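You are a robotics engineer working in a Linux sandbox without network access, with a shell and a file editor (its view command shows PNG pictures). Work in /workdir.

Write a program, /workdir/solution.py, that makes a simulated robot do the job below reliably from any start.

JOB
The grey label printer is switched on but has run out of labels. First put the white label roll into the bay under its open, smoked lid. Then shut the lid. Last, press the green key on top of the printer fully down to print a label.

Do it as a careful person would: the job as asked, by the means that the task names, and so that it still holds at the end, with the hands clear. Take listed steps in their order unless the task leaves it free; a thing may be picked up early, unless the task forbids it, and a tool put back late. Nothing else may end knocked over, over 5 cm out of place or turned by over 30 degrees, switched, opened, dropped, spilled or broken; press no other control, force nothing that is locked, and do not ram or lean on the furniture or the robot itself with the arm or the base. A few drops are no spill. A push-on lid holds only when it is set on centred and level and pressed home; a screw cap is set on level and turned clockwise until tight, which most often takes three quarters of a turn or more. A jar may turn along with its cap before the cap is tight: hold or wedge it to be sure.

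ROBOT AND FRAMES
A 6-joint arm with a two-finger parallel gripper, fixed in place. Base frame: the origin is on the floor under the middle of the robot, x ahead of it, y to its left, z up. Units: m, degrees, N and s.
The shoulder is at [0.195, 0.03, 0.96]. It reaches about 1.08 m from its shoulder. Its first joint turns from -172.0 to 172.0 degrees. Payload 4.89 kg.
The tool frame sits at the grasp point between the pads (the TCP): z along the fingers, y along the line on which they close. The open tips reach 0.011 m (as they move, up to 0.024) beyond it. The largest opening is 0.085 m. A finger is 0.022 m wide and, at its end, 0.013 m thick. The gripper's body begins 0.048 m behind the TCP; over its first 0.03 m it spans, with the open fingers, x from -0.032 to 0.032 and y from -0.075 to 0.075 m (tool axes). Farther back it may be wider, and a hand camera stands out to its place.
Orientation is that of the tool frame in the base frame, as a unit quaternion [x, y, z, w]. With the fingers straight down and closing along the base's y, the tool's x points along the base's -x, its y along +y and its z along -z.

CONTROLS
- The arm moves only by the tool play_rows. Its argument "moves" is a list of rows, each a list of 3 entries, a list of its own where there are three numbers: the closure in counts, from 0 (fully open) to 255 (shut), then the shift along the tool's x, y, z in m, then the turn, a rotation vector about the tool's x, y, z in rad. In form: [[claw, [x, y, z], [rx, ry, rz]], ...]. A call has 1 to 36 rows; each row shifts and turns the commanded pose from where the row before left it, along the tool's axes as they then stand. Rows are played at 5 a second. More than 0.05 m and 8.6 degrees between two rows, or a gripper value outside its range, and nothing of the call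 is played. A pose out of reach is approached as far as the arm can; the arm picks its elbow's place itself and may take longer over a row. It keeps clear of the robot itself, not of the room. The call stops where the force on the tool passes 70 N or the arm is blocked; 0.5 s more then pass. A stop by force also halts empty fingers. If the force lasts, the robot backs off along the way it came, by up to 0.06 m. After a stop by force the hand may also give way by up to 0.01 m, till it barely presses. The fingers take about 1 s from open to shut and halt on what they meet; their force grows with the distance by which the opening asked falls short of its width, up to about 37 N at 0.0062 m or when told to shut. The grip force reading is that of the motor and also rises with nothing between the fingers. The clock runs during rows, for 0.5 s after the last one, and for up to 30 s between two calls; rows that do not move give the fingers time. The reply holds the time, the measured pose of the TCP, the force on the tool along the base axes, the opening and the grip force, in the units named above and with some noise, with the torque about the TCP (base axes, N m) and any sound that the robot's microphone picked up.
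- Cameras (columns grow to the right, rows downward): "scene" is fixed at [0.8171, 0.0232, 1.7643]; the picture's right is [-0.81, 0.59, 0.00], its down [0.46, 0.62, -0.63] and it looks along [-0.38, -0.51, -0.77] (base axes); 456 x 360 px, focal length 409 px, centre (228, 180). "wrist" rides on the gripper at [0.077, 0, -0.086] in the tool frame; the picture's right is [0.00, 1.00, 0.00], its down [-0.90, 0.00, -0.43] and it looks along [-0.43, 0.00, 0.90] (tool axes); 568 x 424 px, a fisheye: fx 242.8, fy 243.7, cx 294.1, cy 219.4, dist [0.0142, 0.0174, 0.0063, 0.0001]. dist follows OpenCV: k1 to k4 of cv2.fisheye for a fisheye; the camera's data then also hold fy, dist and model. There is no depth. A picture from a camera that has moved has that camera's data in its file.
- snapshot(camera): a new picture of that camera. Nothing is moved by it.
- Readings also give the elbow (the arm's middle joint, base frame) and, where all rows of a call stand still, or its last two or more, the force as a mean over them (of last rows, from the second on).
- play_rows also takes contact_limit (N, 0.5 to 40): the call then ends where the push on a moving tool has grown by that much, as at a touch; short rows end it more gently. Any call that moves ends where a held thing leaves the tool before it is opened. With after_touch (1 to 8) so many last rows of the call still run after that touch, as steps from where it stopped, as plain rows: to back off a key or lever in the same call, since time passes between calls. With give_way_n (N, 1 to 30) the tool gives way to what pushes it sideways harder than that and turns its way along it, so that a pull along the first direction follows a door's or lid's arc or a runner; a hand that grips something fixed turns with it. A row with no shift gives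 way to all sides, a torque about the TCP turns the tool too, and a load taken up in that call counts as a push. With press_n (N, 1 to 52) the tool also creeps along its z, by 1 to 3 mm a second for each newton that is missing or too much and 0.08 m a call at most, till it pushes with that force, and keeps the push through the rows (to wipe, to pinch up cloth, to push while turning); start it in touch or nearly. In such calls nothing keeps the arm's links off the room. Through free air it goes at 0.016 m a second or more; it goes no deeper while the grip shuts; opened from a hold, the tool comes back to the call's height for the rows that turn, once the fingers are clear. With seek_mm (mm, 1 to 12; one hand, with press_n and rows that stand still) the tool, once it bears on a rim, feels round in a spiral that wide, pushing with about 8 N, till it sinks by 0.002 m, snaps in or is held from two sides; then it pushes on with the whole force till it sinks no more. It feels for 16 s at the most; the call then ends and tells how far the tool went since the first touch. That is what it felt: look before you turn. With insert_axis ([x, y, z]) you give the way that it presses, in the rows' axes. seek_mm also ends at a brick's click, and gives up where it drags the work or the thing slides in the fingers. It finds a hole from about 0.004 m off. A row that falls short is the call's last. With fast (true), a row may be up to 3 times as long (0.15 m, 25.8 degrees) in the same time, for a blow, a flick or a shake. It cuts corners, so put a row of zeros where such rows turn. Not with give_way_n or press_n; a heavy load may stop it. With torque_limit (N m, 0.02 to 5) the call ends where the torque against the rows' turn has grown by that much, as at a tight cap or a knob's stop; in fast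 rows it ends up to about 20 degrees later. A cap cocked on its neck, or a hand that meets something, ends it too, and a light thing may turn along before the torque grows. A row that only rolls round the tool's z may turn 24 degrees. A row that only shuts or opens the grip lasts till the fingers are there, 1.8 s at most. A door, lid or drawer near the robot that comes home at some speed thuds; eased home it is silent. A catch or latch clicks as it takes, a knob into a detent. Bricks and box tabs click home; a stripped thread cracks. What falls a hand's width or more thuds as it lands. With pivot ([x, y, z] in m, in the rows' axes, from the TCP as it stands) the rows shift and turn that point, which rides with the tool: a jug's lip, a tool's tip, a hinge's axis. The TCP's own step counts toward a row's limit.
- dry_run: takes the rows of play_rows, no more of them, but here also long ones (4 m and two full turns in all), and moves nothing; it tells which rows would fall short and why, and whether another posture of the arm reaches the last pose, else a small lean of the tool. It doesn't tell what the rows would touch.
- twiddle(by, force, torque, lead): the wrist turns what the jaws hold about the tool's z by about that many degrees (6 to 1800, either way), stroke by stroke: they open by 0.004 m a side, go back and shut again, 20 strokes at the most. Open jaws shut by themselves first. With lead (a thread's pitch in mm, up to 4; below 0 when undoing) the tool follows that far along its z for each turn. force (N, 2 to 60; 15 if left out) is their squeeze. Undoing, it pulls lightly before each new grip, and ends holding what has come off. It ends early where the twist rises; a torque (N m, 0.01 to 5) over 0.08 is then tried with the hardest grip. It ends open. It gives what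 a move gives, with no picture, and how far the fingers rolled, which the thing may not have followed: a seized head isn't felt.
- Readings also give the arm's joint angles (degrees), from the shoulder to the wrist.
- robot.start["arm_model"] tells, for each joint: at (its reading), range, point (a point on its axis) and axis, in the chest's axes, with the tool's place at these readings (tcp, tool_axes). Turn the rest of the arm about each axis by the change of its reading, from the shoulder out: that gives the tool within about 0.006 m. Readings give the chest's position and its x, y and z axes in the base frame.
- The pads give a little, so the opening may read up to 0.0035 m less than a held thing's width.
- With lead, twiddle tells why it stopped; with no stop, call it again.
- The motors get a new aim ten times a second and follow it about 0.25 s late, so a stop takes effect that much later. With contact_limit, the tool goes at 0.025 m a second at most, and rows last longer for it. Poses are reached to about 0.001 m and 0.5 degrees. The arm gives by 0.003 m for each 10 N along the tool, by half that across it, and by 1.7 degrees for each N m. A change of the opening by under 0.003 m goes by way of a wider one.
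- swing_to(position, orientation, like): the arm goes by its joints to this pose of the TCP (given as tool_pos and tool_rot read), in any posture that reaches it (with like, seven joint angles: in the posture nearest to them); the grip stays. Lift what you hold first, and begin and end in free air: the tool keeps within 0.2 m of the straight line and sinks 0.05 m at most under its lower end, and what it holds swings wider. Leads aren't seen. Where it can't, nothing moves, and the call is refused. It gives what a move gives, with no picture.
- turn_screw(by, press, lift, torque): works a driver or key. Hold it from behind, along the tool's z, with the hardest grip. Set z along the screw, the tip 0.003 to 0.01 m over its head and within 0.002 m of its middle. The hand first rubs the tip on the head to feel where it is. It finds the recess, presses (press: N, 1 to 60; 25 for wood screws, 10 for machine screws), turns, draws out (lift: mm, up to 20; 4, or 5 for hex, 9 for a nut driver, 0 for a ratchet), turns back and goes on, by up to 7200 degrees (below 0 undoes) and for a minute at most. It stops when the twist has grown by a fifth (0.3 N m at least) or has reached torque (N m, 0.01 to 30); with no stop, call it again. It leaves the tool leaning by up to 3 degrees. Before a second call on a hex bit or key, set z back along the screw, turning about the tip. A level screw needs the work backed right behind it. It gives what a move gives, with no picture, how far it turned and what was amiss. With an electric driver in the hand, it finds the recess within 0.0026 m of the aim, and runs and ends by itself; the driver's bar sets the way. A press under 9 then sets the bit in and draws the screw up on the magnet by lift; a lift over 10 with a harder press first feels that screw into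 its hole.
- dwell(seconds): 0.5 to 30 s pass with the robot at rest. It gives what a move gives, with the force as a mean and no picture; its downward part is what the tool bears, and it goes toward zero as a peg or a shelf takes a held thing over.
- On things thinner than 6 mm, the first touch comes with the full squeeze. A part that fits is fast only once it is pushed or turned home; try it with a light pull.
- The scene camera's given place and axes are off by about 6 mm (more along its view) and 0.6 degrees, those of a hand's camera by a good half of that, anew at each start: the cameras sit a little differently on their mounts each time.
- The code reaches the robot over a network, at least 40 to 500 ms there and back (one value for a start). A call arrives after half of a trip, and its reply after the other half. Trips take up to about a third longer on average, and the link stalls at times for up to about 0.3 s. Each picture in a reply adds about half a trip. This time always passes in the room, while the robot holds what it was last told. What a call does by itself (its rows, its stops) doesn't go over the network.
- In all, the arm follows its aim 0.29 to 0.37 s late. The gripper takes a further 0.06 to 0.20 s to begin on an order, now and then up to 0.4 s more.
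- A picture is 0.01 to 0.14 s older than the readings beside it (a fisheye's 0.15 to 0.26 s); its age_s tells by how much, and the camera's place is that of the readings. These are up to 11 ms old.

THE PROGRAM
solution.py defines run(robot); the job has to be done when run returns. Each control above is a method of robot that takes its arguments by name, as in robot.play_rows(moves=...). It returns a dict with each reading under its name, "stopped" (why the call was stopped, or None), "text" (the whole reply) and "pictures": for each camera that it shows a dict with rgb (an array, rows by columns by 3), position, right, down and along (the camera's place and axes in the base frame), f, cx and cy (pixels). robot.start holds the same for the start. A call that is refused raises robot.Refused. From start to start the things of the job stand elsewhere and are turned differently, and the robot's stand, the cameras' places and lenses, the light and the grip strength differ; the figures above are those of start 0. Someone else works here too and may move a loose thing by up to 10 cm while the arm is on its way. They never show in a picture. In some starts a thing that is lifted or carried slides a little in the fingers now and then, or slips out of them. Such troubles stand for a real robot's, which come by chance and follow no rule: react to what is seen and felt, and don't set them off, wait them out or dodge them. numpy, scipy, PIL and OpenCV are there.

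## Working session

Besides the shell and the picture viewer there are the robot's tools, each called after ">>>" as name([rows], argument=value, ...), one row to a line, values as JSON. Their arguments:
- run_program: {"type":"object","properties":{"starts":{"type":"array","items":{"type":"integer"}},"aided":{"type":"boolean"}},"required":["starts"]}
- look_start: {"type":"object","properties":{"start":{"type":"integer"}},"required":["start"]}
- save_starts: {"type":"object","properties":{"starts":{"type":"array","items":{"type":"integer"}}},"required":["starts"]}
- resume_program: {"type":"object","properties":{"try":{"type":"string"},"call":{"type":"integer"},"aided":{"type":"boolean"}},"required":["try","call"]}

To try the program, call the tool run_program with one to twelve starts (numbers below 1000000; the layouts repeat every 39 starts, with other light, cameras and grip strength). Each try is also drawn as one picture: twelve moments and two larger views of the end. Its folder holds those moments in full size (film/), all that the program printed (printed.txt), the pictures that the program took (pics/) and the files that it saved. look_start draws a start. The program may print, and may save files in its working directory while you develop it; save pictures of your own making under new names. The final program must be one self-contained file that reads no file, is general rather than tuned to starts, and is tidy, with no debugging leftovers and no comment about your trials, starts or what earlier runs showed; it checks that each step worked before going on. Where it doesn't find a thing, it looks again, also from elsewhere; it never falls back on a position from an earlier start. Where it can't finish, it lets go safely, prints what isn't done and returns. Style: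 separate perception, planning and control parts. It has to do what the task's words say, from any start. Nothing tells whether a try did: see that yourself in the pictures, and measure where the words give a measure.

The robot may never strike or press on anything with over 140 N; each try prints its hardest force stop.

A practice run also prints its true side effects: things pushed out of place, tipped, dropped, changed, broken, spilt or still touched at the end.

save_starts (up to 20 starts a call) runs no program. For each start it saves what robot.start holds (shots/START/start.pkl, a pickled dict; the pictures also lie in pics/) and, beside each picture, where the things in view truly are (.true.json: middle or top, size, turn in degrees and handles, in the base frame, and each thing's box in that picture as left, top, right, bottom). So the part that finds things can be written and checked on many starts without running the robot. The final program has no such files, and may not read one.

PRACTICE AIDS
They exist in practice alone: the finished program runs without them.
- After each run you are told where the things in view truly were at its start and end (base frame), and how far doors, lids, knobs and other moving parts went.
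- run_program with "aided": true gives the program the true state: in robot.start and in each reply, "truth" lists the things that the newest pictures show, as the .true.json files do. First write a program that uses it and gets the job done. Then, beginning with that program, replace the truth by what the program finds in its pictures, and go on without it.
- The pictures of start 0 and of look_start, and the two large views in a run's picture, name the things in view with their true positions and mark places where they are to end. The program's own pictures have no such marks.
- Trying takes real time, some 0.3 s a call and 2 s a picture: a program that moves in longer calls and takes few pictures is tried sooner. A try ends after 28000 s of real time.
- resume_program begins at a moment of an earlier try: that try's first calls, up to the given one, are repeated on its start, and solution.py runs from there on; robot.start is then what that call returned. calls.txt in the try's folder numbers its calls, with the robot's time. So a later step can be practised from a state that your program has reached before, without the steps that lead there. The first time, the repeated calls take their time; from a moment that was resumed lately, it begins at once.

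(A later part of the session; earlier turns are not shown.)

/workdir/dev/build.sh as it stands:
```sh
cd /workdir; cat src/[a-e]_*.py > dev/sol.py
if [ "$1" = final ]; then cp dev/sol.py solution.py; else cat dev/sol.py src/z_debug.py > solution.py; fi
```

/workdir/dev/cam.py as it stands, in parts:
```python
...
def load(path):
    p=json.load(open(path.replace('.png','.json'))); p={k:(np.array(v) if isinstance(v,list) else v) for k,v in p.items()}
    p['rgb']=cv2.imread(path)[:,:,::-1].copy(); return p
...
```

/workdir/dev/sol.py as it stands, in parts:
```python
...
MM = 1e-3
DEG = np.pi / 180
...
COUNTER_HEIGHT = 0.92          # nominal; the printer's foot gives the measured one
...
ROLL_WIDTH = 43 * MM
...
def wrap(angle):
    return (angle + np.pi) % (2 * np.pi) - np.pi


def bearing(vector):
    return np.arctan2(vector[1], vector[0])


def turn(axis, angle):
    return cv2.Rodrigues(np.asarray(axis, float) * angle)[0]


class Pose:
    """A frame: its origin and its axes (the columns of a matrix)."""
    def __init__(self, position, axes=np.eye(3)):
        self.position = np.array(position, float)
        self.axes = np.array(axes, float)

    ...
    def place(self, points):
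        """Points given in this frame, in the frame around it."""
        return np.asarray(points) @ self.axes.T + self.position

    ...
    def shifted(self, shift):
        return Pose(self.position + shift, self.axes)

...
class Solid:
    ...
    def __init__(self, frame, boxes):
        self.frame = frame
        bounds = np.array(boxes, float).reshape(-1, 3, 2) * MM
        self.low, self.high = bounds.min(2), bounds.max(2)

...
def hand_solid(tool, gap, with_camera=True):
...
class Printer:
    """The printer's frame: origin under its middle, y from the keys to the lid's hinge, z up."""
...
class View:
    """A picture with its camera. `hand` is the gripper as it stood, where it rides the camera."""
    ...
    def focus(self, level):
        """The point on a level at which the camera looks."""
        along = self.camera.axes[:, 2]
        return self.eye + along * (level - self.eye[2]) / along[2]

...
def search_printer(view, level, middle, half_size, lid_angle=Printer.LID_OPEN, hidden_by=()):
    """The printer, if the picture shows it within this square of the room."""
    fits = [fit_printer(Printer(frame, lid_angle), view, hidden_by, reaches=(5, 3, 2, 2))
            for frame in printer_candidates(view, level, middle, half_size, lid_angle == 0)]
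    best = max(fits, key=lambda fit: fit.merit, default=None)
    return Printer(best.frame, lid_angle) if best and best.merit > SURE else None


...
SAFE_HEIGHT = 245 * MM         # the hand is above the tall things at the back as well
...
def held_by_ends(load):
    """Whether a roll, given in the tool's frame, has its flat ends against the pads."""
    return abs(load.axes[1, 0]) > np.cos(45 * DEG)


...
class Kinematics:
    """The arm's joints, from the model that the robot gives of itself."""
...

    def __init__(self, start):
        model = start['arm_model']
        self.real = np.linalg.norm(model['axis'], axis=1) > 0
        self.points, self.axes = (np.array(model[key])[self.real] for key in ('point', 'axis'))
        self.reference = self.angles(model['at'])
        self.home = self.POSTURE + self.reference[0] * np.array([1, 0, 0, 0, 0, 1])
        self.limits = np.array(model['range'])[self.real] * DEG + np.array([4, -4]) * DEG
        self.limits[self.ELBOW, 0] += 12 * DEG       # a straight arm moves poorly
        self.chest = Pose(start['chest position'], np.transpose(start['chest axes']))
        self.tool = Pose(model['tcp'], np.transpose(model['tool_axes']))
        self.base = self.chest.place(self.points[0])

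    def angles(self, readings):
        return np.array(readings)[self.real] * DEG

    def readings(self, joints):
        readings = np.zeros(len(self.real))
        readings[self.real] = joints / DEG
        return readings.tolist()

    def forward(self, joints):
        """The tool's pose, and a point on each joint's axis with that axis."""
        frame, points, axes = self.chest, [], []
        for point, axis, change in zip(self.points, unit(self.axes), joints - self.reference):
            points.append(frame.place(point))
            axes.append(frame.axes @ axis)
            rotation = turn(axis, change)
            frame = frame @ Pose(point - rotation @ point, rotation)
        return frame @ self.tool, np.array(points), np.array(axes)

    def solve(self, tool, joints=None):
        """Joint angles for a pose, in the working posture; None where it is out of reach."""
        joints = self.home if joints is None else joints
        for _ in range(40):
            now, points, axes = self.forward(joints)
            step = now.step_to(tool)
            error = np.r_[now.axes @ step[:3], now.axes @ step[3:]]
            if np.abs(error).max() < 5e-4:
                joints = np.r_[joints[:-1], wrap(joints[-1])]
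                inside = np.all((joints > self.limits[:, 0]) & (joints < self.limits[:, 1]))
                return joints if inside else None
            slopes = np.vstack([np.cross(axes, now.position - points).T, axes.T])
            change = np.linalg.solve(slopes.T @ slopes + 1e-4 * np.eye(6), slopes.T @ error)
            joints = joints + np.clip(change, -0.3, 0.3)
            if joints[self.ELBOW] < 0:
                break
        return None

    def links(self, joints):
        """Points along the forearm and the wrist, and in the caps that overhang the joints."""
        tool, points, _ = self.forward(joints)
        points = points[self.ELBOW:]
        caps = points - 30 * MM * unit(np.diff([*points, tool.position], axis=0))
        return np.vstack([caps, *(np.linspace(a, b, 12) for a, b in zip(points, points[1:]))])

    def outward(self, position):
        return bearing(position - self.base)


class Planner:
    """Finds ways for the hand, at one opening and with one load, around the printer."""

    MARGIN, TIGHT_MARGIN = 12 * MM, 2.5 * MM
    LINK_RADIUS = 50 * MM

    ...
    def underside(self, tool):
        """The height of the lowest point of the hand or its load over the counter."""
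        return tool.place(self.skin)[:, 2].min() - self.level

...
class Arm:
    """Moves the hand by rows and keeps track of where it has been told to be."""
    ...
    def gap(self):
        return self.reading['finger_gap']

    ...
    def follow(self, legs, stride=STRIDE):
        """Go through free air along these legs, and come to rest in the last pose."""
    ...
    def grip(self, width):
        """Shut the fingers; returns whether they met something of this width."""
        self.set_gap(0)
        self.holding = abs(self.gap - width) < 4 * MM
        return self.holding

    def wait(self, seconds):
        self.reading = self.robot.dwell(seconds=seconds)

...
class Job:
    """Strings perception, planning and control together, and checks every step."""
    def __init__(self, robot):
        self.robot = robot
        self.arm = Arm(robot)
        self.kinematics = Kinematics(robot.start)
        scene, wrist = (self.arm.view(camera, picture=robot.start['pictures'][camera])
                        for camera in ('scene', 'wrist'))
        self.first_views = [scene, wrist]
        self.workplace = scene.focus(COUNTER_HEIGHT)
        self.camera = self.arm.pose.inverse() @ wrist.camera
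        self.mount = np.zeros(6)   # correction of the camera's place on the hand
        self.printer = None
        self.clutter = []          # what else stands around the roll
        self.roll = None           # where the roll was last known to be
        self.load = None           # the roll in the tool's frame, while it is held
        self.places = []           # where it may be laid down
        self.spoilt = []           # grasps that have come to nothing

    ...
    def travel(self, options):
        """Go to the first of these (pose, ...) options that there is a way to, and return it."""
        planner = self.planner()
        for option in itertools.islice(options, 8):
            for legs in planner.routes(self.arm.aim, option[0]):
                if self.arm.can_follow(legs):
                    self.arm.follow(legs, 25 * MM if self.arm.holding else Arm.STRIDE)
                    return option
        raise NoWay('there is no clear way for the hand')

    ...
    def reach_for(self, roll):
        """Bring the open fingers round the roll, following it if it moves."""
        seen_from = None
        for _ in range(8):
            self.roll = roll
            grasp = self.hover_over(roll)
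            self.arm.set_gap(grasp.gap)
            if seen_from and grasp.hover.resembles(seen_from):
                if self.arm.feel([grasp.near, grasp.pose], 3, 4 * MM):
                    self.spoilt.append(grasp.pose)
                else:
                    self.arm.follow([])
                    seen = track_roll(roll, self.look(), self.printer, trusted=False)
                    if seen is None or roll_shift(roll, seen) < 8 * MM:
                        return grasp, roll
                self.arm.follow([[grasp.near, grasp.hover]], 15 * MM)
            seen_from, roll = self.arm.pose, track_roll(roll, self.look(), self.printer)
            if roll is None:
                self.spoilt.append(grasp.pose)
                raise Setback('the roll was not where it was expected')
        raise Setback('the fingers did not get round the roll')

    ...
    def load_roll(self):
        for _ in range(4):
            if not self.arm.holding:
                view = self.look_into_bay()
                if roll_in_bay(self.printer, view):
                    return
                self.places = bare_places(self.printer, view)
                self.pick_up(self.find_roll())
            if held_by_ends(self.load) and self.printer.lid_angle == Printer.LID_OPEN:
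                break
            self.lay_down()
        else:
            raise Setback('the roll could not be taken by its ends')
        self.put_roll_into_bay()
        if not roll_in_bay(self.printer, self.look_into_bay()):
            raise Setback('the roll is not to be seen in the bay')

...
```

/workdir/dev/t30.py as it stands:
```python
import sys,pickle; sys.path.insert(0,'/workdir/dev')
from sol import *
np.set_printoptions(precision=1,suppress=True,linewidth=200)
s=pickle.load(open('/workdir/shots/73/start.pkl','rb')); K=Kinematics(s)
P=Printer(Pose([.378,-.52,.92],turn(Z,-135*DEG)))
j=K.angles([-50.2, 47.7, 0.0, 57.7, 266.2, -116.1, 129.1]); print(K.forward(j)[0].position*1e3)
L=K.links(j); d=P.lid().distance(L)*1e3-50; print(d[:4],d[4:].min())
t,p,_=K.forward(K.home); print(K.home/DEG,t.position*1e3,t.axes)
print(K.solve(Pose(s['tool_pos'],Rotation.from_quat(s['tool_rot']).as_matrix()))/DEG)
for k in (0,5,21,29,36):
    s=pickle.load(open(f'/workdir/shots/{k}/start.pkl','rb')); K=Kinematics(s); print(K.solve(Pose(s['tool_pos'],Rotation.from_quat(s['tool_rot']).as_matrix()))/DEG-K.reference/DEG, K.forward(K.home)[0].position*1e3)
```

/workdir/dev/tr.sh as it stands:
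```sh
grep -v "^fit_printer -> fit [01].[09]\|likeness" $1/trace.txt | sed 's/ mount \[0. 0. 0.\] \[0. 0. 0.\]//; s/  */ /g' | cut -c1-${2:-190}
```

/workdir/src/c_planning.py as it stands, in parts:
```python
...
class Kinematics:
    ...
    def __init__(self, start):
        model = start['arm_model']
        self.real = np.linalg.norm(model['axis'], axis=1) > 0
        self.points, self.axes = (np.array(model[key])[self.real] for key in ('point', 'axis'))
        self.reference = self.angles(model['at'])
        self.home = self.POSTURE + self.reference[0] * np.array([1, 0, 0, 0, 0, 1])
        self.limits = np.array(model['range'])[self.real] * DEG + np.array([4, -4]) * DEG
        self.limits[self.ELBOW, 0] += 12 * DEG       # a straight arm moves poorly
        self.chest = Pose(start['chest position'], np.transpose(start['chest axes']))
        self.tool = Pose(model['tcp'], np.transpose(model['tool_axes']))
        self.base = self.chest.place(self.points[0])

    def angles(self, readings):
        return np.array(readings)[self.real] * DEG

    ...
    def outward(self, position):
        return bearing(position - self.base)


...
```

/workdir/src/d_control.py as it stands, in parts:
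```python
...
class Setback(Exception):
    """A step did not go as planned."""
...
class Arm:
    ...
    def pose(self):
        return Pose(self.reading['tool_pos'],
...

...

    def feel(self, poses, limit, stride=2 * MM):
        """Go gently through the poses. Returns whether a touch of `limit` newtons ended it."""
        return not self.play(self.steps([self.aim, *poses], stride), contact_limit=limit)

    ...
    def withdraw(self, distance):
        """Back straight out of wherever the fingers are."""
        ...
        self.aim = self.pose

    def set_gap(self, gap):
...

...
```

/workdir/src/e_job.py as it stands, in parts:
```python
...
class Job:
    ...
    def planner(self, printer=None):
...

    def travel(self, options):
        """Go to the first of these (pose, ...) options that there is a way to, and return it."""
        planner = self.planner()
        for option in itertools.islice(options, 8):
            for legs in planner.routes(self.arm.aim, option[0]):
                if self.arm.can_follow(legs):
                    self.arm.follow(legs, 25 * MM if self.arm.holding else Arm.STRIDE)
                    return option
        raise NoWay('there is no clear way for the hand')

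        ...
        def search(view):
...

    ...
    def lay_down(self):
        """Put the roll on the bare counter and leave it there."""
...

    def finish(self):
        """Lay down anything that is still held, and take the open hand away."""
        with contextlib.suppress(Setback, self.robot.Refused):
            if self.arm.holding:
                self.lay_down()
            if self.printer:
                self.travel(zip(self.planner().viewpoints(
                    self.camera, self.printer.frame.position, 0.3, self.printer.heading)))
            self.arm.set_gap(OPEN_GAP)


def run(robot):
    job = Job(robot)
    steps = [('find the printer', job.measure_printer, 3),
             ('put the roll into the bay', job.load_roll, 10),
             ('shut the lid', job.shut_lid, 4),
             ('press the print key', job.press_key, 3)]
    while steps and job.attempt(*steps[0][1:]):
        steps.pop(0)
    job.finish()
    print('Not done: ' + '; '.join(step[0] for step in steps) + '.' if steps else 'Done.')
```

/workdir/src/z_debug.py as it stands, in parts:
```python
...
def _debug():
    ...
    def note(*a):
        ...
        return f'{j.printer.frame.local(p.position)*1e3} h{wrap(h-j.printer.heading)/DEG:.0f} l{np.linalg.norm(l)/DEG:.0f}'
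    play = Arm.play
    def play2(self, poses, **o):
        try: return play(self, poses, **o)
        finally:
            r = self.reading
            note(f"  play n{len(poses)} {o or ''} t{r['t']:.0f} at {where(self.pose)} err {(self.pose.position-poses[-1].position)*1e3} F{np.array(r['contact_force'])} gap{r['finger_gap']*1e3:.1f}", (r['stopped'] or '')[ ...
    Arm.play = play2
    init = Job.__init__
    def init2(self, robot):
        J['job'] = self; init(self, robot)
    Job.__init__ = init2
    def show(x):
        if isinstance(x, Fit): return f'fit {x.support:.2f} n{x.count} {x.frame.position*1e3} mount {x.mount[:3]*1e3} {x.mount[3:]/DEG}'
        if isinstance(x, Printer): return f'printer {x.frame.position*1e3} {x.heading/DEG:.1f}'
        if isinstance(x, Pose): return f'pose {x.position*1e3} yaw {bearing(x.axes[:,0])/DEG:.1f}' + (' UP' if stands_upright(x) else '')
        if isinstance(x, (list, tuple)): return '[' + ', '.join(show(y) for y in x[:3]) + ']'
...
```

```bash
cd /workdir; python3 - <<'E'
p='src/d_control.py'; s=open(p).read()
s=s.replace('''    def feel(self, poses''','''    def swing(self, pose, joint_readings):
        """Go to a pose by the joints, into the posture that is nearest to these readings."""
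        orientation = Rotation.from_matrix(pose.axes).as_quat()
        self.reading = self.robot.swing_to(position=pose.position.tolist(),
                                           orientation=orientation.tolist(), like=joint_readings)
        self.aim = self.pose

    def feel(self, poses''')
open(p,'w').write(s)
p='src/e_job.py'; s=open(p).read()
s=s.replace('''    def travel(self, options):
''','''    def in_posture(self):
        planned = self.kinematics.solve(self.arm.pose)
        actual = self.kinematics.angles(self.arm.reading['joint angles'])
        return planned is not None and np.abs(planned - actual).max() < 10 * DEG

    def take_posture(self):
        """Bring the arm into the posture that all plans count on."""
        home = self.kinematics.home
        if not self.in_posture():
            self.arm.swing(self.kinematics.forward(home)[0], self.kinematics.readings(home))
        if not self.in_posture():
            raise Setback('the arm did not reach its working posture')

    def travel(self, options):
''')
s=s.replace('''    def finish(self):
        """Lay down anything that is still held, and take the open hand away."""
        with contextlib.suppress(Setback, self.robot.Refused):
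            if self.arm.holding:
                self.lay_down()
''','''    def let_go(self):
        """Lay the roll down or, failing that, lower it onto whatever is under the hand."""
        with contextlib.suppress(Setback, self.robot.Refused):
            self.lay_down()
        if self.arm.holding:
            fall = self.planner().underside(self.arm.aim) + 5 * MM
            self.arm.feel([self.arm.aim.shifted(-fall * Z)], 2, 4 * MM)
            self.arm.set_gap(self.arm.gap + 14 * MM)
            self.arm.withdraw(80 * MM)

    def finish(self):
        """Let go of anything that is still held, and take the open hand away."""
        with contextlib.suppress(Setback, self.robot.Refused):
            if self.arm.holding:
                self.let_go()
''')
s=s.replace('''    steps = [('find the printer', job.measure_printer, 3),
''','''    steps = [('get the arm ready', job.take_posture, 3),
             ('find the printer', job.measure_printer, 3),
''')
open(p,'w').write(s)
E
sh dev/build.sh; sh dev/tr.sh runs/027_start39 200 | grep -n "" | grep -v "route\|search_roll" | sed -n 22,90p
```

```text
35: play n9 t60 at [-294.5 -82.9 255.6] h-140 l0 err [ 0.5 -0.4 -0.4] F[-0.7 0.4 0.9] gap85.4 
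37: play n9 t62 at [-240.3 40.9 255.9] h-140 l0 err [ 0.1 -1.3 -0.1] F[-0.2 0.2 0.3] gap85.4 
38:confirm_roll -> pose [ 772.2 -340.5 945.7] yaw 17.1 (0.8s)
39:relief (7.8s)
40:== reach_for
42: play n49 t86 at [-354.9 49.8 124. ] h152 l0 err [ 0.1 -0.2 0.4] F[-0.4 0.2 0.3] gap85.4 
43:grasp [-354.9 49.6 53. ] h152 l0 xz0.0 gap63 w43 roll [-354.9 49.6 26. ] (3.5s)
44: play n1 t88 at [-354.2 50.7 123.9] h152 l0 err [ 0.3 -1.3 0.3] F[ 0.3 -0.3 -0.6] gap63.3 
45:track_roll -> pose [ 772.4 -340.4 945.7] yaw 17.0 (0.1s)
47: play n3 t93 at [-354.2 50.7 123.9] h152 l0 err [ 0.1 -1.4 0.3] F[-0.2 -0.4 -0.4] gap63.3 
48:grasp [-355.2 49.6 53. ] h152 l0 xz0.0 gap63 w43 roll [-355.2 49.6 26. ] (3.3s)
49: play n19 {'contact_limit': 3} t97 at [-354. 49.7 52.5] h152 l0 err [-0.8 -0.9 -0.5] F[-0.1 0.6 0.1] gap63.3 
50: play n2 t98 at [-354.1 49.7 52.4] h152 l0 err [-0.7 -0.8 -0.6] F[-0.5 -0.1 -0.9] gap63.3 
51:track_roll -> pose [ 772.2 -340.2 945.6] yaw 16.9 (0.1s)
52: play n1 t101 at [-354.1 49.7 52.5] h152 l0 err [-0.7 -0.8 -0.5] F[-0.3 -0.3 -0.1] gap42.8 
53: play n9 t104 at [-354.5 50.4 123.7] h152 l0 err [ 0.1 -1. 0.1] F[-0.3 -0.8 -0.9] gap42.8 
54:== put_roll_into_bay
56: play n29 t107 at [-222.5 48.9 164. ] h96 l0 err [159.7 154.9 -1. ] F[0.6 0. 0.3] gap0.0 stopped in row 15: the held thing left the tool; the command thud 
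57:!! put_roll_into_bay the roll slipped out of the fingers
58:!! load_roll the roll slipped out of the fingers
59:== get_clear
60: play n5 t109 at [-225.3 48.1 194. ] h97 l0 err [ 1.5 2.7 -0. ] F[ 0.1 -0.4 -0.5] gap0.0 
61:== load_roll
62: play n1 t114 at [-225.3 48.1 193.9] h97 l0 err [ 0. 0. -0.1] F[0.3 0.3 0.8] gap85.2 
64: play n22 t119 at [ -0.1 44.5 211.3] h-0 l0 err [ 0.2 -0.4 -1. ] F[ 0. 0. -0.9] gap85.2 
65:roll_in_bay -> False (1.4s)
66:== find_roll
68: play n18 t126 at [-192.3 66.9 254.9] h-60 l0 err [-0.4 -1.1 -1.1] F[ 0.2 -0.1 0. ] gap85.2 
69: play n4 t127 at [-192.8 66.3 255.4] h-60 l0 err [-0.5 -0.3 -0.6] F[-0.5 -0.6 -0.3] gap85.2 
71:track_roll -> pose [ 726.3 -398.3 945.6] yaw -12.5 (1.5s)
73: play n8 t132 at [-279.2 34.7 257.2] h-60 l0 err [-0.2 -0.7 1.2] F[0. 0.1 0.4] gap85.2 
75: play n9 t135 at [-178.4 -52.5 256.6] h-60 l0 err [0.9 1. 0.6] F[ 0.8 0.6 -0.3] gap85.2 
77: play n9 t138 at [-100.9 58. 256.2] h-60 l0 err [-1. 0.1 0.2] F[-0.3 -0.2 -0.5] gap85.2 
78:confirm_roll -> pose [ 726. -398.4 945.7] yaw -11.8 (0.6s)
79:relief (8.0s)
80:== reach_for
82: play n17 t154 at [-273.1 45.5 135.5] h-57 l15 err [ 0.9 -0.1 0.7] F[0.6 0.1 0.1] gap85.2 
83:grasp [-277.5 52.3 52.1] h-57 l15 xz-0.0 gap63 w43 roll [-281.3 58.1 26. ] (3.1s)
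84: play n1 t155 at [-273.1 45.5 135.4] h-57 l15 err [ 0.9 -0.1 0.6] F[-0.6 0.3 0.7] gap63.1 
85:track_roll -> pose [ 725.5 -398.1 945.7] yaw -12.2 (0.1s)
87: play n4 t160 at [-273.6 44.8 135.6] h-57 l15 err [1.3 0.4 0.8] F[ 0.1 -0.2 0.1] gap63.1 
88: play n4 t162 at [-271.7 43.4 134.6] h-57 l15 err [-1. -0. -0.2] F[ 0.5 -0.2 0.1] gap63.1 
89:grasp [-277.4 51.7 52.1] h-57 l15 xz-0.0 gap63 w43 roll [-281.2 57.6 26. ] (3.0s)
90: play n22 {'contact_limit': 3} t167 at [-277.1 51.7 51.9] h-57 l15 err [-0.2 -0.2 -0.2] F[-0.2 -0.6 0.1] gap63.1 
91: play n2 t168 at [-277. 51.7 51.9] h-57 l15 err [-0.3 -0.2 -0.2] F[-0.6 0.1 -0.4] gap63.1 
92:track_roll -> pose [ 725.6 -397.9 946.3] yaw -11.7 (0.1s)
93: play n1 t170 at [-277. 51.7 52.2] h-57 l15 err [-0.3 -0.2 0.1] F[0.1 0. 0. ] gap47.4 
94: play n1 t172 at [-277. 51.7 52.2] h-57 l15 err [-0.3 -0.2 0.1] F[-0.1 -0.3 0.3] gap62.8 
95: play n10 t175 at [-271.4 44. 134.7] h-57 l15 err [-0.8 -0.6 -0.1] F[-0.5 0.1 0.5] gap62.8 
96:!! load_roll the fingers did not shut on the roll
97:== get_clear
98: play n9 t177 at [-263. 29.9 198. ] h-57 l15 err [-0.3 -0. 0.4] F[-0.1 -0.4 -0.1] gap62.8 
99:== load_roll
100: play n1 t181 at [-263. 29.9 197.9] h-57 l15 err [ 0. 0. -0.1] F[ 0.4 0.1 -0.2] gap84.7 
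102: play n17 t186 at [ -1. 43.9 212.7] h-0 l0 err [0.4 0.6 0.4] F[ 0. 0.2 -0.1] gap84.7 
103:roll_in_bay -> False (1.3s)
104:== find_roll
106: play n23 t193 at [-247.9 51.7 255.4] h-100 l0 err [ 0.4 0.5 -0.7] F[-0.3 -0.1 0.2] gap84.7 
107:track_roll -> pose [ 722.4 -396.2 945.6] yaw -12.4 (0.1s)
109: play n8 t196 at [-331.8 14.1 254.5] h-100 l0 err [ 0.7 0.1 -1.6] F[0.5 0.4 0.2] gap84.7 
110: play n4 t197 at [-330.6 13.4 255.9] h-100 l0 err [-0.6 -0.3 -0.2] F[ 0. -0.2 0.2] gap84.7 
112: play n9 t200 at [-223.5 -66.3 255.6] h-100 l0 err [ 0.2 1.3 -0.5] F[0.1 0.3 1. ] gap84.7 
114: play n9 t203 at [-155.2 49.6 255.2] h-100 l0 err [-0.9 1. -0.9] F[ 0.3 -0.5 0. ] gap84.7 
115: play n4 t205 at [-154.2 51.1 256.8] h-100 l0 err [-0.6 -0.7 0.7] F[0.3 0.4 0. ] gap84.7 
116:confirm_roll -> pose [ 723.1 -396.7 945.7] yaw -12.3 (0.6s)
117:relief (7.6s)
118:== reach_for
120: play n41 t226 at [-301.8 42.3 129. ] h123 l24 err [ 1. -0.7 2.5] F[ 0.5 -0.4 0.3] gap84.7 
121: play n4 t228 at [-301.8 41.1 125.8] h123 l24 err [ 0.2 0.1 -0.7] F[ 0.7 0.5 -0.2] gap84.7 
```

>>> run_program(starts=[73])

```text
start 73: the program ran to its end; ended at 14 s after 9 calls; force stops 0; side effects: none; picture: runs/037_start73/film.png
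truly, at the start (base frame, m): label roll middle [0.404, -0.388, 0.945], turned 96.0 degrees; label printer lid middle [0.453, -0.594, 1.048], turned to 95.0 degrees (shut 0.0, open 105.0); print key middle [0.341, -0.522, 1.0], slid to -0.0 (shut 0.0, open 0.002)
truly, at the end (base frame, m): label roll middle [0.404, -0.388, 0.945], turned 96.0 degrees; label printer lid middle [0.453, -0.594, 1.048], turned to 95.0 degrees (shut 0.0, open 105.0); print key middle [0.341, -0.522, 1.0], slid to -0.0 (shut 0.0, open 0.002)
truly, parts that move: label printer lid turns from 0 (shut) to 105 (open) degrees: 95 at the start, 95 to 95 on the way, 95 at the end; print key slides from 0 (shut) to 2 (open) mm: -0 at the start, -0 to -0 on the way, -0 at the end
Setback: it found no way there; nothing moved.
Setback: it found no way there; nothing moved.
Setback: it found no way there; nothing moved.
Not done: get the arm ready; find the printer; put the roll into the bay; shut the lid; press the print key.
```

```bash
cd /workdir; python3 - <<'E'
p='src/c_planning.py'; s=open(p).read()
s=s.replace('''        self.home = self.POSTURE + self.reference[0] * np.array([1, 0, 0, 0, 0, 1])
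''','')
s=s.replace('''        self.base = self.chest.place(self.points[0])
''','''        self.base = self.chest.place(self.points[0])
        facing = self.outward(start['tool_pos']) - self.outward(self.forward(self.POSTURE)[0].position)
        self.home = self.POSTURE + wrap(facing) * np.array([1, 0, 0, 0, 0, 1])
''')
s=s.replace('''        facing = self.outward(start['tool_pos']) - self.outward(self.forward(self.POSTURE)[0].position)
''','''        ahead = self.forward(self.POSTURE)[0].position
        facing = self.outward(start['tool_pos']) - self.outward(ahead)
''')
open(p,'w').write(s)
p='src/e_job.py'; s=open(p).read()
a=s.index('    def in_posture'); b=s.index('    def travel(')
s=s[:a]+'''    def joints(self):
        return self.kinematics.angles(self.arm.reading['joint angles'])

    def in_posture(self):
        planned = self.kinematics.solve(self.arm.pose)
        return planned is not None and np.abs(planned - self.joints()).max() < 10 * DEG

    def take_posture(self):
        """Bring the arm, in short swings, into the posture that all plans count on."""
        if self.in_posture():
            return
        for joints in np.linspace(self.joints(), self.kinematics.home, 6)[1:]:
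            self.arm.swing(self.kinematics.forward(joints)[0], self.kinematics.readings(joints))
        if not self.in_posture():
            raise Setback('the arm did not reach its working posture')

'''+s[b:]
open(p,'w').write(s)
E
sh dev/build.sh; python3 dev/t30.py; python3 - <<'E'
import glob,re
for f in sorted(glob.glob('/workdir/runs/*/trace.txt')):
    g=None
    for l in open(f):
        if l.startswith('grasp '): g=l.strip()
        m=re.match(r'\s*play n1 .*gap([\d.]+)',l)
        if g and m and float(m.group(1))<56:
            mm=re.search(r' l(\d+) xz(\S+) gap(\d+) w(\d+)',g)
            if mm:
                import math
                lean=int(mm.group(1)); xz=abs(float(mm.group(2)))
                if abs(math.sin(math.radians(lean))-xz)>0.07 or abs(float(m.group(1))-int(mm.group(4)))>1.5: print(f[14:-10],g[:80],m.group(1))
            g=None
E
```

```text
[ 418.1 -386.4  969.5]
[397.6  -0.9 130.4 132.1] 9.845908185206362
[-121.5  -10.    75.    65.    90.  -121.5] [ -24.8 -395.  1302.1] [[-1. -0.  0.]
 [-0.  1. -0.]
 [-0. -0. -1.]]
[-115.7    9.1   70.4   79.6   90.  -115.7]
[ 0.  0. -0. -0. -0.  0.] [ 264.7 -348.6 1302. ]
[-0.1 -0.   0.1  0.1 -0.1 -0. ] [  24.8 -402.9 1302.2]
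[-0.  0.  0.  0. -0. -0.] [ 464.1   -2.3 1302.3]
[-0. -0. -0. -0.  0. -0.] [ 463.8  -22.9 1302.1]
[ 0.  0.  0.  0. -0.  0.] [   1.9 -400.  1302.2]
021_start25 grasp [-124.6  164.2   53. ] h139 l0 xz0.0 gap53 w43 roll [-124.6  164.2   26. ] 53.4
024_start28 grasp [-94.6  30.7  31.7] h85 l45 xz0.7 gap72 w52 roll [-85.   29.9  22.1] (1.5s 0.1
025_start28 grasp [-145.   -14.1   53.4] h-32 l0 xz0.0 gap63 w43 roll [-145.   -14.1   26.4] 0.2
027_start39 grasp [-277.4   51.7   52.1] h-57 l15 xz-0.0 gap63 w43 roll [-281.2   57.6   26. 47.4
```

>>> run_program(starts=[73])

```text
start 73: the program ran to its end; ended at 14 s after 9 calls; force stops 0; side effects: none; picture: runs/038_start73/film.png
truly, at the start (base frame, m): label roll middle [0.404, -0.388, 0.945], turned 96.0 degrees; label printer lid middle [0.453, -0.594, 1.048], turned to 95.0 degrees (shut 0.0, open 105.0); print key middle [0.341, -0.522, 1.0], slid to -0.0 (shut 0.0, open 0.002)
truly, at the end (base frame, m): label roll middle [0.404, -0.388, 0.945], turned 96.0 degrees; label printer lid middle [0.453, -0.594, 1.048], turned to 95.0 degrees (shut 0.0, open 105.0); print key middle [0.341, -0.522, 1.0], slid to -0.0 (shut 0.0, open 0.002)
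truly, parts that move: label printer lid turns from 0 (shut) to 105 (open) degrees: 95 at the start, 95 to 95 on the way, 95 at the end; print key slides from 0 (shut) to 2 (open) mm: -0 at the start, -0 to -0 on the way, -0 at the end
Setback: it found no way there; nothing moved.
Setback: it found no way there; nothing moved.
Setback: it found no way there; nothing moved.
Not done: get the arm ready; find the printer; put the roll into the bay; shut the lid; press the print key.
```

```bash
cd /workdir; cat runs/038_start73/calls.txt | tr '\n' ';'; cp dev/sol.py solution.py; python3 -c "
import pickle,numpy as np
s=pickle.load(open('shots/73/start.pkl','rb'))
print('START =',{k:(v if k!='arm_model' else {a:np.array(b).tolist() for a,b in v.items()}) for k,v in s.items() if k in ('arm_model','tool_pos','chest position','chest axes')})" >> solution.py; cat >> solution.py <<'E'

def run(robot):
    np.set_printoptions(precision=1, suppress=True, linewidth=200)
    K = Kinematics(START); arm = Arm.__new__(Arm); arm.robot = robot; arm.claw = 0; arm.holding = False; arm.sounds = ''
    arm.wait(.5); arm.aim = arm.pose
    J = lambda: K.angles(arm.reading['joint angles'])
    print('at', J() / DEG, arm.pose.position * 1e3)
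    def sw(j, like=True):
        p = K.forward(j)[0]
        try:
            arm.swing(p, K.readings(j)); print('ok', j / DEG, '->', J() / DEG, arm.pose.position * 1e3, arm.reading['t'], arm.reading['stopped']); return True
        except robot.Refused as e:
            print('refused', j / DEG, p.position * 1e3, e); return False
    j0 = J()
    for share in (0.2, 0.1, 0.05):
        if sw(j0 + share * (K.home - j0)): break
    j = J(); j[1] -= 20 * DEG; j[2] += 40 * DEG; j[3] += 20 * DEG
    sw(j)
    inward = -turn(Z, K.outward(arm.pose.position)) @ X
    arm.follow([[arm.aim.shifted(.15 * inward + .05 * Z)]]); print('at', J() / DEG, arm.pose.position * 1e3)
    for j in np.linspace(J(), K.home, 6)[1:]: sw(j)
E
```

```text
1 1.7 s play_rows;2 4.5 s dwell;3 6.3 s play_rows;4 9.2 s dwell;5 11.0 s play_rows;6 13.8 s dwell;
```

>>> resume_program(try="027_start73", call=1)

```text
start 73: the program crashed; ended at 10 s after 5 calls; force stops 0; side effects: none; picture: runs/039_start73/film.png
truly, at the start (base frame, m): label roll middle [0.404, -0.388, 0.945], turned 96.0 degrees; label printer lid middle [0.453, -0.594, 1.048], turned to 95.0 degrees (shut 0.0, open 105.0); print key middle [0.341, -0.522, 1.0], slid to -0.0 (shut 0.0, open 0.002)
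truly, at the end (base frame, m): label roll middle [0.404, -0.388, 0.945], turned 96.0 degrees; label printer lid middle [0.453, -0.594, 1.048], turned to 95.0 degrees (shut 0.0, open 105.0); print key middle [0.341, -0.522, 1.0], slid to -0.0 (shut 0.0, open 0.002); label printer switch middle [0.375, -0.488, 1.004], slid to 0.012 (shut 0.0, open 0.012)
truly, parts that move: label printer lid turns from 0 (shut) to 105 (open) degrees: 95 at the start, 95 to 95 on the way, 95 at the end; print key slides from 0 (shut) to 2 (open) mm: -0 at the start, -0 to -0 on the way, -0 at the end; label printer switch slides from 0 (shut) to 12 (open) mm: 12 at the start, 12 to 12 on the way, 12 at the end
at [-115.7   51.9    2.3  234.3  -90.    64.2] [ -59.3 -556.2 1209.3]
refused [-116.9   39.5   16.8  200.4  -54.    27.1] [ 125.4 -482.3 1405.1] it found no way there; nothing moved
ok [-116.3   45.7    9.6  217.4  -72.    45.6] -> [-116.2   45.9    9.1  217.2  -72.2   45.6] [  43.4 -504.9 1292.2] 7.7 None
refused [-116.2   25.9   49.1  237.2  -72.2   45.6] [  70.7 -449.3 1254.9] it found no way there; nothing moved
Traceback (most recent call last):
  File "solution.py", line 1571, in run
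    arm.follow([[arm.aim.shifted(.15 * inward + .05 * Z)]]); print('at', J() / DEG, arm.pose.position * 1e3)
    ~~~~~~~~~~^^^^^^^^^^^^^^^^^^^^^^^^^^^^^^^^^^^^^^^^^^^^^
  File "solution.py", line 1125, in follow
    raise Setback('the arm was held up on its way')
<run_path>.Setback: the arm was held up on its way
```

```bash
cd /workdir; python3 - <<'E'
p='src/c_planning.py'; s=open(p).read()
s=s.replace('''    def __init__(self, start):
        model = start['arm_model']''','''    def __init__(self, start, workplace):
        model = start['arm_model']''')
s=s.replace('''        ahead = self.forward(self.POSTURE)[0].position
        facing = self.outward(start['tool_pos']) - self.outward(ahead)
''','''        facing = self.outward(workplace) - self.outward(self.forward(self.POSTURE)[0].position)
''')
s=s.replace('''    def links(self, joints):
''','''    def way_home(self, joints):
        """Short steps into the working posture: the whole arm turns to the workplace first."""
        stops = [joints, np.r_[self.home[0], joints[1:]], self.home]
        for a, b in zip(stops, stops[1:]):
            count = int(np.abs(b - a).max() / (40 * DEG)) + 1
            yield from np.linspace(a, b, count + 1)[1:]

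    def links(self, joints):
''')
open(p,'w').write(s)
p='src/e_job.py'; s=open(p).read()
s=s.replace('''        self.kinematics = Kinematics(robot.start)
''','')
s=s.replace('''        self.workplace = scene.focus(COUNTER_HEIGHT)
''','''        self.workplace = scene.focus(COUNTER_HEIGHT)
        self.kinematics = Kinematics(robot.start, self.workplace)
''')
s=s.replace("in np.linspace(self.joints(), self.kinematics.home, 6)[1:]:","in self.kinematics.way_home(self.joints()):")
s=s.replace('"""Bring the arm, in short swings, into the posture that all plans count on."""','"""Bring the arm into the posture that all plans count on."""')
open(p,'w').write(s)
E
sh dev/build.sh; cat > dev/t30.py <<'E'
import sys,pickle; sys.path.insert(0,'/workdir/dev')
from sol import *
np.set_printoptions(precision=1,suppress=True,linewidth=200)
W=[];bad=0
for k in [*range(39),73,*range(200,320)]:
    s=pickle.load(open(f'/workdir/shots/{k}/start.pkl','rb')); w=View(s['pictures']['scene']).focus(.92); K=Kinematics(s,w); W.append([*w[:2]*1e3,K.home[0]/DEG])
    j=K.solve(Pose(s['tool_pos'],Rotation.from_quat(s['tool_rot']).as_matrix()))
    if j is None or np.abs(j-K.reference).max()>1*DEG:
        print(k,j)
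        for j in K.way_home(K.reference): print(j/DEG,K.forward(j)[0].position*1e3)
print(np.min(W,0),np.max(W,0))
E
python3 dev/t30.py
```

```text
73 [-2.   0.2  1.2  1.4  1.6 -2. ]
[-100.3   51.9    2.3  234.3  -90.    64.2] [  93.1 -567.9 1209.1]
[-100.3   39.5   16.8  200.5  -54.    31.3] [ 260.2 -443.9 1405. ]
[-100.3   27.2   31.4  166.6  -18.    -1.6] [ 342.1 -484.4 1614.7]
[-100.3   14.8   45.9  132.7   18.   -34.5] [ 319.5 -608.2 1634.8]
[-100.3    2.4   60.5   98.9   54.   -67.4] [ 231.1 -602.6 1463.8]
[-100.3  -10.    75.    65.    90.  -100.3] [ 123.5 -399.  1302.1]
[   2.9 -984.9 -114.4] [726.3 -40.5 -23.3]
```

>>> run_program(starts=[73])

```text
start 73: the program ran to its end; ended at 262 s after 118 calls; force stops 0; side effects: none; picture: runs/040_start73/film.png
truly, at the start (base frame, m): label roll middle [0.404, -0.388, 0.945], turned 96.0 degrees; label printer lid middle [0.453, -0.594, 1.048], turned to 95.0 degrees (shut 0.0, open 105.0); print key middle [0.341, -0.522, 1.0], slid to -0.0 (shut 0.0, open 0.002)
truly, at the end (base frame, m): label printer lid middle [0.416, -0.557, 1.003], turned to -0.0 degrees (shut 0.0, open 105.0); print key middle [0.341, -0.522, 1.0], slid to -0.0 (shut 0.0, open 0.002); label printer switch middle [0.375, -0.488, 1.004], slid to 0.012 (shut 0.0, open 0.012); label printer middle [0.378, -0.52, 0.959], turned -135.0 degrees; square sticky note pack middle [0.45, -0.721, 0.925], turned -102.0 degrees; square sticky note pack middle [0.355, -0.804, 0.925], turned -156.0 degrees; gel pen middle [0.627, -0.751, 0.991], turned -41.0 degrees; gel pen middle [0.607, -0.771, 0.991], turned 6.0 degrees; gel pen middle [0.666, -0.711, 0.991], turned -135.0 degrees; gel pen middle [0.567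, -0.81, 0.991], turned 100.0 degrees; barcode reader switch middle [0.669, -0.396, 0.962], slid to 0.0 (shut 0.0, open 0.012); barcode reader middle [0.69, -0.484, 0.961], turned -135.0 degrees; gel pen middle [0.669, -0.754, 0.991], turned -166.0 degrees; gel pen middle [0.61, -0.813, 0.991], turned -25.0 degrees; square sticky note pack middle [0.495, -0.856, 0.925], turned -131.0 degrees; small sticky note pack middle [0.203, -0.847, 0.925], turned -130.0 degrees
truly, parts that move: label printer lid turns from 0 (shut) to 105 (open) degrees: 95 at the start, -0 to 95 on the way, -0 at the end; print key slides from 0 (shut) to 2 (open) mm: -0 at the start, -0 to 2 on the way, -0 at the end; label printer switch slides from 0 (shut) to 12 (open) mm: 12 at the start, 12 to 12 on the way, 12 at the end; barcode reader switch slides from 0 (shut) to 12 (open) mm: 0 at the start, 0 to 0 on the way, 0 at the end
Setback: it found no way there; nothing moved.
Setback: the roll slipped out of the fingers.
Done.
```

```bash
cd /workdir; cat > dev/t31.py <<'E'
import sys,pickle,json; sys.path.insert(0,'/workdir/dev')
from sol import *
from multiprocessing import Pool
np.set_printoptions(precision=0,suppress=True,linewidth=200)
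def truth(k):
    for kk in [k]+[q for q in [*range(39),*range(200,320)] if q%39==k%39]:
        for c in ('scene','wrist'):
            t=json.load(open(f'/workdir/shots/{kk}/pics/000_{c}.true.json'))
            t=t if isinstance(t,list) else t.get('things',t)
            for e in t:
                if e['name']=='print key': return np.array(e['centre'])-turn(Z,-135*DEG)@Printer.KEY*[1,1,0]
def one(k):
    s=pickle.load(open(f'/workdir/shots/{k}/start.pkl','rb'))
    tool=Pose(s['tool_pos'],Rotation.from_quat(s['tool_rot']).as_matrix())
    sc=View(s['pictures']['scene'],hand_solid(tool,.085)); wr=View(s['pictures']['wrist'],hand_solid(tool,.085,False))
    w=sc.focus(.92); T=truth(k); r=[]
    for v in (sc,wr):
        p=search_printer(v,.92,w,.65)
        r.append(-1 if p is None else np.linalg.norm((p.frame.position-T)[:2])*1e3+abs(wrap(p.heading+45*DEG))*100)
    return k,*(w[:2]*1e3),*((w-T)[:2]*1e3),*((tool.position-T)[:2]*1e3),*(((w+tool.position)/2-T)[:2]*1e3),*r
with Pool(4) as P: R=np.array(P.map(one,[*range(39),50,73,*range(200,320)]))
pickle.dump(R,open('/workdir/dev/t31.pkl','wb'))
print(np.percentile(np.hypot(R[:,3],R[:,4]),[50,90,99,100]),np.percentile(np.hypot(R[:,5],R[:,6]),[50,90,99,100]),np.percentile(np.hypot(R[:,7],R[:,8]),[50,90,99,100]))
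print('scene miss',(R[:,9]<0).sum(),'wrist miss',(R[:,10]<0).sum(),'both',((R[:,9]<0)&(R[:,10]<0)).sum(),'max err',R[:,9:].max(0))
print(R[(R[:,9]<0)&(R[:,10]<0)|(R[:,9:].max(1)>35)])
E
nproc; time OMP_NUM_THREADS=1 python3 dev/t31.py; sh dev/tr.sh runs/040_start73 200 | head -12; head -14 runs/040_start73/calls.txt | tr '\n' ';'
```

```text
2
Still running in the background as job /tmp/bash_jobs.1000/e93da94882ac (pid 8593).
```

```bash
cd /workdir; ps aux | grep t31 | head; cat /tmp/bash_jobs.1000/e93da94882ac/stdout
```

```text
agent     8623  0.0  0.0   4320  2684 ?        S    14:21   0:00 grep t31
2
```

```bash
cat /tmp/bash_jobs.1000/e93da94882ac/stdout /tmp/bash_jobs.1000/e93da94882ac/stderr
```

```text
2
[259. 352. 462. 521.] [345. 472. 520. 532.] [267. 366. 425. 472.]
scene miss 0 wrist miss 31 both 0 max err [37. 18.]
[[ 305.  337. -525. -113.   -5. -304.   69. -208.   32.   37.   -1.]]
== get_clear
 play n3 t9 at w[ 310.8 -603.4 1635.9] h-10 l84 err [0.5 0. 0.2] F[ 0.2 -0.3 -0.4] gap85.4 
== measure_printer
fit_printer -> fit 0.29 n112 [ 354.2 -487.4 920. ] (0.0s)
fit_printer -> fit 0.37 n127 [ 61.4 -93.6 920. ] (0.0s)
search_printer -> printer [ 381.9 -514.7 920. ] -45.1 (4.4s)
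REFUSED [ -0.4 33.6 306.7] h-0 l0
REFUSED [-147. 65.1 306.7] h0 l0 | [ -0.4 33.6 306.7] h0 l0
REFUSED [146.3 2.1 306.7] h0 l0 | [ -0.4 33.6 306.7] h0 l0
route [-25.8 69.6 715.9] h35 l84 | [ -0.4 33.6 306.7] h-0 l0
 play n24 t25 at [ -1. 33.9 307.5] h0 l0 err [0.6 0.3 0.8] F[ 0.3 -0.6 -0.3] gap85.4 
route [-89.7 -0.4 258.5] h90 l15 | [-89.7 -0.4 229.9] h90 l15
1 1.4 s swing_to;2 3.4 s swing_to;3 5.3 s swing_to;4 7.2 s swing_to;5 9.2 s play_rows;6 12.0 s dwell;7 17.0 s dry_run;8 17.6 s dry_run;9 18.1 s dry_run;10 18.7 s dry_run;11 24.6 s play_rows;12 24.9 s snapshot;13 25.6 s dry_run;14 30.9 s play_rows;
real	12m11.567s
user	22m53.930s
sys	0m44.256s
```

```bash
cd /workdir; python3 - <<'E'
p='src/c_planning.py'; s=open(p).read()
s=s.replace("def __init__(self, start, workplace):","def __init__(self, start):")
a=s.index("        facing = self.outward(workplace)"); b=s.index("    def angles(")
s=s[:a]+'''        self.ahead = self.outward(self.forward(self.POSTURE)[0].position)

'''+s[b:]
s=s.replace('''    def forward(self, joints):
''','''    def outward(self, position):
        return bearing(position - self.base)

    def facing(self, position):
        """The working posture, turned towards a place."""
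        return self.POSTURE + wrap(self.outward(position) - self.ahead) * np.array([1, 0, 0, 0, 0, 1])

    def forward(self, joints):
''')
s=s.replace('''        return self.POSTURE + wrap(self.outward(position) - self.ahead) * np.array([1, 0, 0, 0, 0, 1])
''','''        angle = wrap(self.outward(position) - self.ahead)
        return self.POSTURE + [angle, 0, 0, 0, 0, angle]
''')
s=s.replace("joints = self.home if joints is None else joints","joints = self.facing(tool.position) if joints is None else joints")
a=s.index("    def way_home("); b=s.index("    def links(")
s=s[:a]+'''    def in_posture(self, joints):
        planned = self.solve(self.forward(joints)[0])
        return planned is not None and np.abs(planned - joints).max() < 10 * DEG

    def way_into_posture(self, joints, position):
        """Short steps into the working posture; the whole arm first turns towards a place."""
        goal = self.facing(position)
        stops = [joints, np.r_[goal[0], joints[1:]], goal]
        for a, b in zip(stops, stops[1:]):
            count = int(np.abs(b - a).max() / (40 * DEG)) + 1
            yield from np.linspace(a, b, count + 1)[1:]

'''+s[b:]
s=s.replace('''for a, b in zip(points, points[1:]))])

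    def outward(self, position):
        return bearing(position - self.base)
''','''for a, b in zip(points, points[1:]))])
''')
open(p,'w').write(s)

p='src/e_job.py'; s=open(p).read()
s=s.replace('''        self.kinematics = Kinematics(robot.start, self.workplace)
''','')
s=s.replace('''        self.arm = Arm(robot)
''','''        self.arm = Arm(robot)
        self.kinematics = Kinematics(robot.start)
''')
a=s.index('    def joints(self)'); b=s.index('    def travel(')
s=s[:a]+'''    def take_posture(self):
        """Where there is room for it, swing the arm into the posture that the plans count on."""
        kinematics = self.kinematics
        joints = kinematics.angles(self.arm.reading['joint angles'])
        if kinematics.in_posture(joints) or self.planner().underside(self.arm.pose) < SAFE_HEIGHT:
            return
        place = self.printer.frame.position if self.printer else self.workplace
        for step in kinematics.way_into_posture(joints, place):
            with contextlib.suppress(self.robot.Refused):
                self.arm.swing(kinematics.forward(step)[0], kinematics.readings(step))
        if not kinematics.in_posture(kinematics.angles(self.arm.reading['joint angles'])):
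            raise Setback('the arm did not reach its working posture')

'''+s[b:]
s=s.replace('''        planner = self.planner()
        for option in itertools.islice''','''        self.take_posture()
        planner = self.planner()
        for option in itertools.islice''')
s=s.replace('''    steps = [('get the arm ready', job.take_posture, 3),
             ('find the printer', job.measure_printer, 3),
''','''    steps = [('find the printer', job.measure_printer, 4),
''')
s=s.replace('''            self.arm.set_gap(grasp.gap)
        self.arm.follow([[grasp.near, grasp.hover]], 15 * MM)
''','''            self.spoilt.append(grasp.pose)
            self.arm.set_gap(grasp.gap)
        self.arm.follow([[grasp.near, grasp.hover]], 15 * MM)
''')
s=s.replace('''            if held_by_ends(self.load) and self.printer.lid_angle == Printer.LID_OPEN:
''','''            held_square = held_by_ends(self.load) and self.arm.gap < ROLL_WIDTH + 2 * MM
            if held_square and self.printer.lid_angle == Printer.LID_OPEN:
''')
open(p,'w').write(s)
p='src/d_control.py'; s=open(p).read()
s=s.replace('''"""Shut the fingers; returns whether they met something of this width."""''','''"""Shut the fingers; returns whether they met something of this width, square or askew."""''')
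s=s.replace("self.holding = abs(self.gap - width) < 4 * MM","self.holding = -4 * MM < self.gap - width < 7 * MM")
open(p,'w').write(s)
p='src/z_debug.py'; s=open(p).read()
s=s.replace("    init = Job.__init__","""    sw = Arm.swing
    def sw2(self, pose, like):
        try: sw(self, pose, like); note('swing', np.array(like), np.array(self.reading['joint angles']))
        except Exception as e: note('swing REFUSED', np.array(like), e); raise
    Arm.swing = sw2
    init = Job.__init__""")
open(p,'w').write(s)
E
sh dev/build.sh; awk 'length>100' dev/sol.py; grep -n "\.home" dev/sol.py; sed -n '/^class Kinematics/,/^class Planner/p' dev/sol.py
```

```text
class Kinematics:
    """The arm's joints, from the model that the robot gives of itself."""

    ELBOW = 2
    POSTURE = np.array([0, -10, 75, 65, 90, 0]) * DEG      # elbow up, wrist unflipped, hand down

    def __init__(self, start):
        model = start['arm_model']
        self.real = np.linalg.norm(model['axis'], axis=1) > 0
        self.points, self.axes = (np.array(model[key])[self.real] for key in ('point', 'axis'))
        self.reference = self.angles(model['at'])
        self.limits = np.array(model['range'])[self.real] * DEG + np.array([4, -4]) * DEG
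        self.limits[self.ELBOW, 0] += 12 * DEG       # a straight arm moves poorly
        self.chest = Pose(start['chest position'], np.transpose(start['chest axes']))
        self.tool = Pose(model['tcp'], np.transpose(model['tool_axes']))
        self.base = self.chest.place(self.points[0])
        self.ahead = self.outward(self.forward(self.POSTURE)[0].position)

    def angles(self, readings):
        return np.array(readings)[self.real] * DEG

    def readings(self, joints):
        readings = np.zeros(len(self.real))
        readings[self.real] = joints / DEG
        return readings.tolist()

    def outward(self, position):
        return bearing(position - self.base)

    def facing(self, position):
        """The working posture, turned towards a place."""
        angle = wrap(self.outward(position) - self.ahead)
        return self.POSTURE + [angle, 0, 0, 0, 0, angle]

    def forward(self, joints):
        """The tool's pose, and a point on each joint's axis with that axis."""
        frame, points, axes = self.chest, [], []
        for point, axis, change in zip(self.points, unit(self.axes), joints - self.reference):
            points.append(frame.place(point))
            axes.append(frame.axes @ axis)
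            rotation = turn(axis, change)
            frame = frame @ Pose(point - rotation @ point, rotation)
        return frame @ self.tool, np.array(points), np.array(axes)

    def solve(self, tool, joints=None):
        """Joint angles for a pose, in the working posture; None where it is out of reach."""
        joints = self.facing(tool.position) if joints is None else joints
        for _ in range(40):
            now, points, axes = self.forward(joints)
            step = now.step_to(tool)
            error = np.r_[now.axes @ step[:3], now.axes @ step[3:]]
            if np.abs(error).max() < 5e-4:
                joints = np.r_[joints[:-1], wrap(joints[-1])]
                inside = np.all((joints > self.limits[:, 0]) & (joints < self.limits[:, 1]))
                return joints if inside else None
            slopes = np.vstack([np.cross(axes, now.position - points).T, axes.T])
            change = np.linalg.solve(slopes.T @ slopes + 1e-4 * np.eye(6), slopes.T @ error)
            joints = joints + np.clip(change, -0.3, 0.3)
            if joints[self.ELBOW] < 0:
                break
        return None

    def in_posture(self, joints):
        planned = self.solve(self.forward(joints)[0])
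        return planned is not None and np.abs(planned - joints).max() < 10 * DEG

    def way_into_posture(self, joints, position):
        """Short steps into the working posture; the whole arm first turns towards a place."""
        goal = self.facing(position)
        stops = [joints, np.r_[goal[0], joints[1:]], goal]
        for a, b in zip(stops, stops[1:]):
            count = int(np.abs(b - a).max() / (40 * DEG)) + 1
            yield from np.linspace(a, b, count + 1)[1:]

    def links(self, joints):
        """Points along the forearm and the wrist, and in the caps that overhang the joints."""
        tool, points, _ = self.forward(joints)
        points = points[self.ELBOW:]
        caps = points - 30 * MM * unit(np.diff([*points, tool.position], axis=0))
        return np.vstack([caps, *(np.linspace(a, b, 12) for a, b in zip(points, points[1:]))])


class Planner:
```

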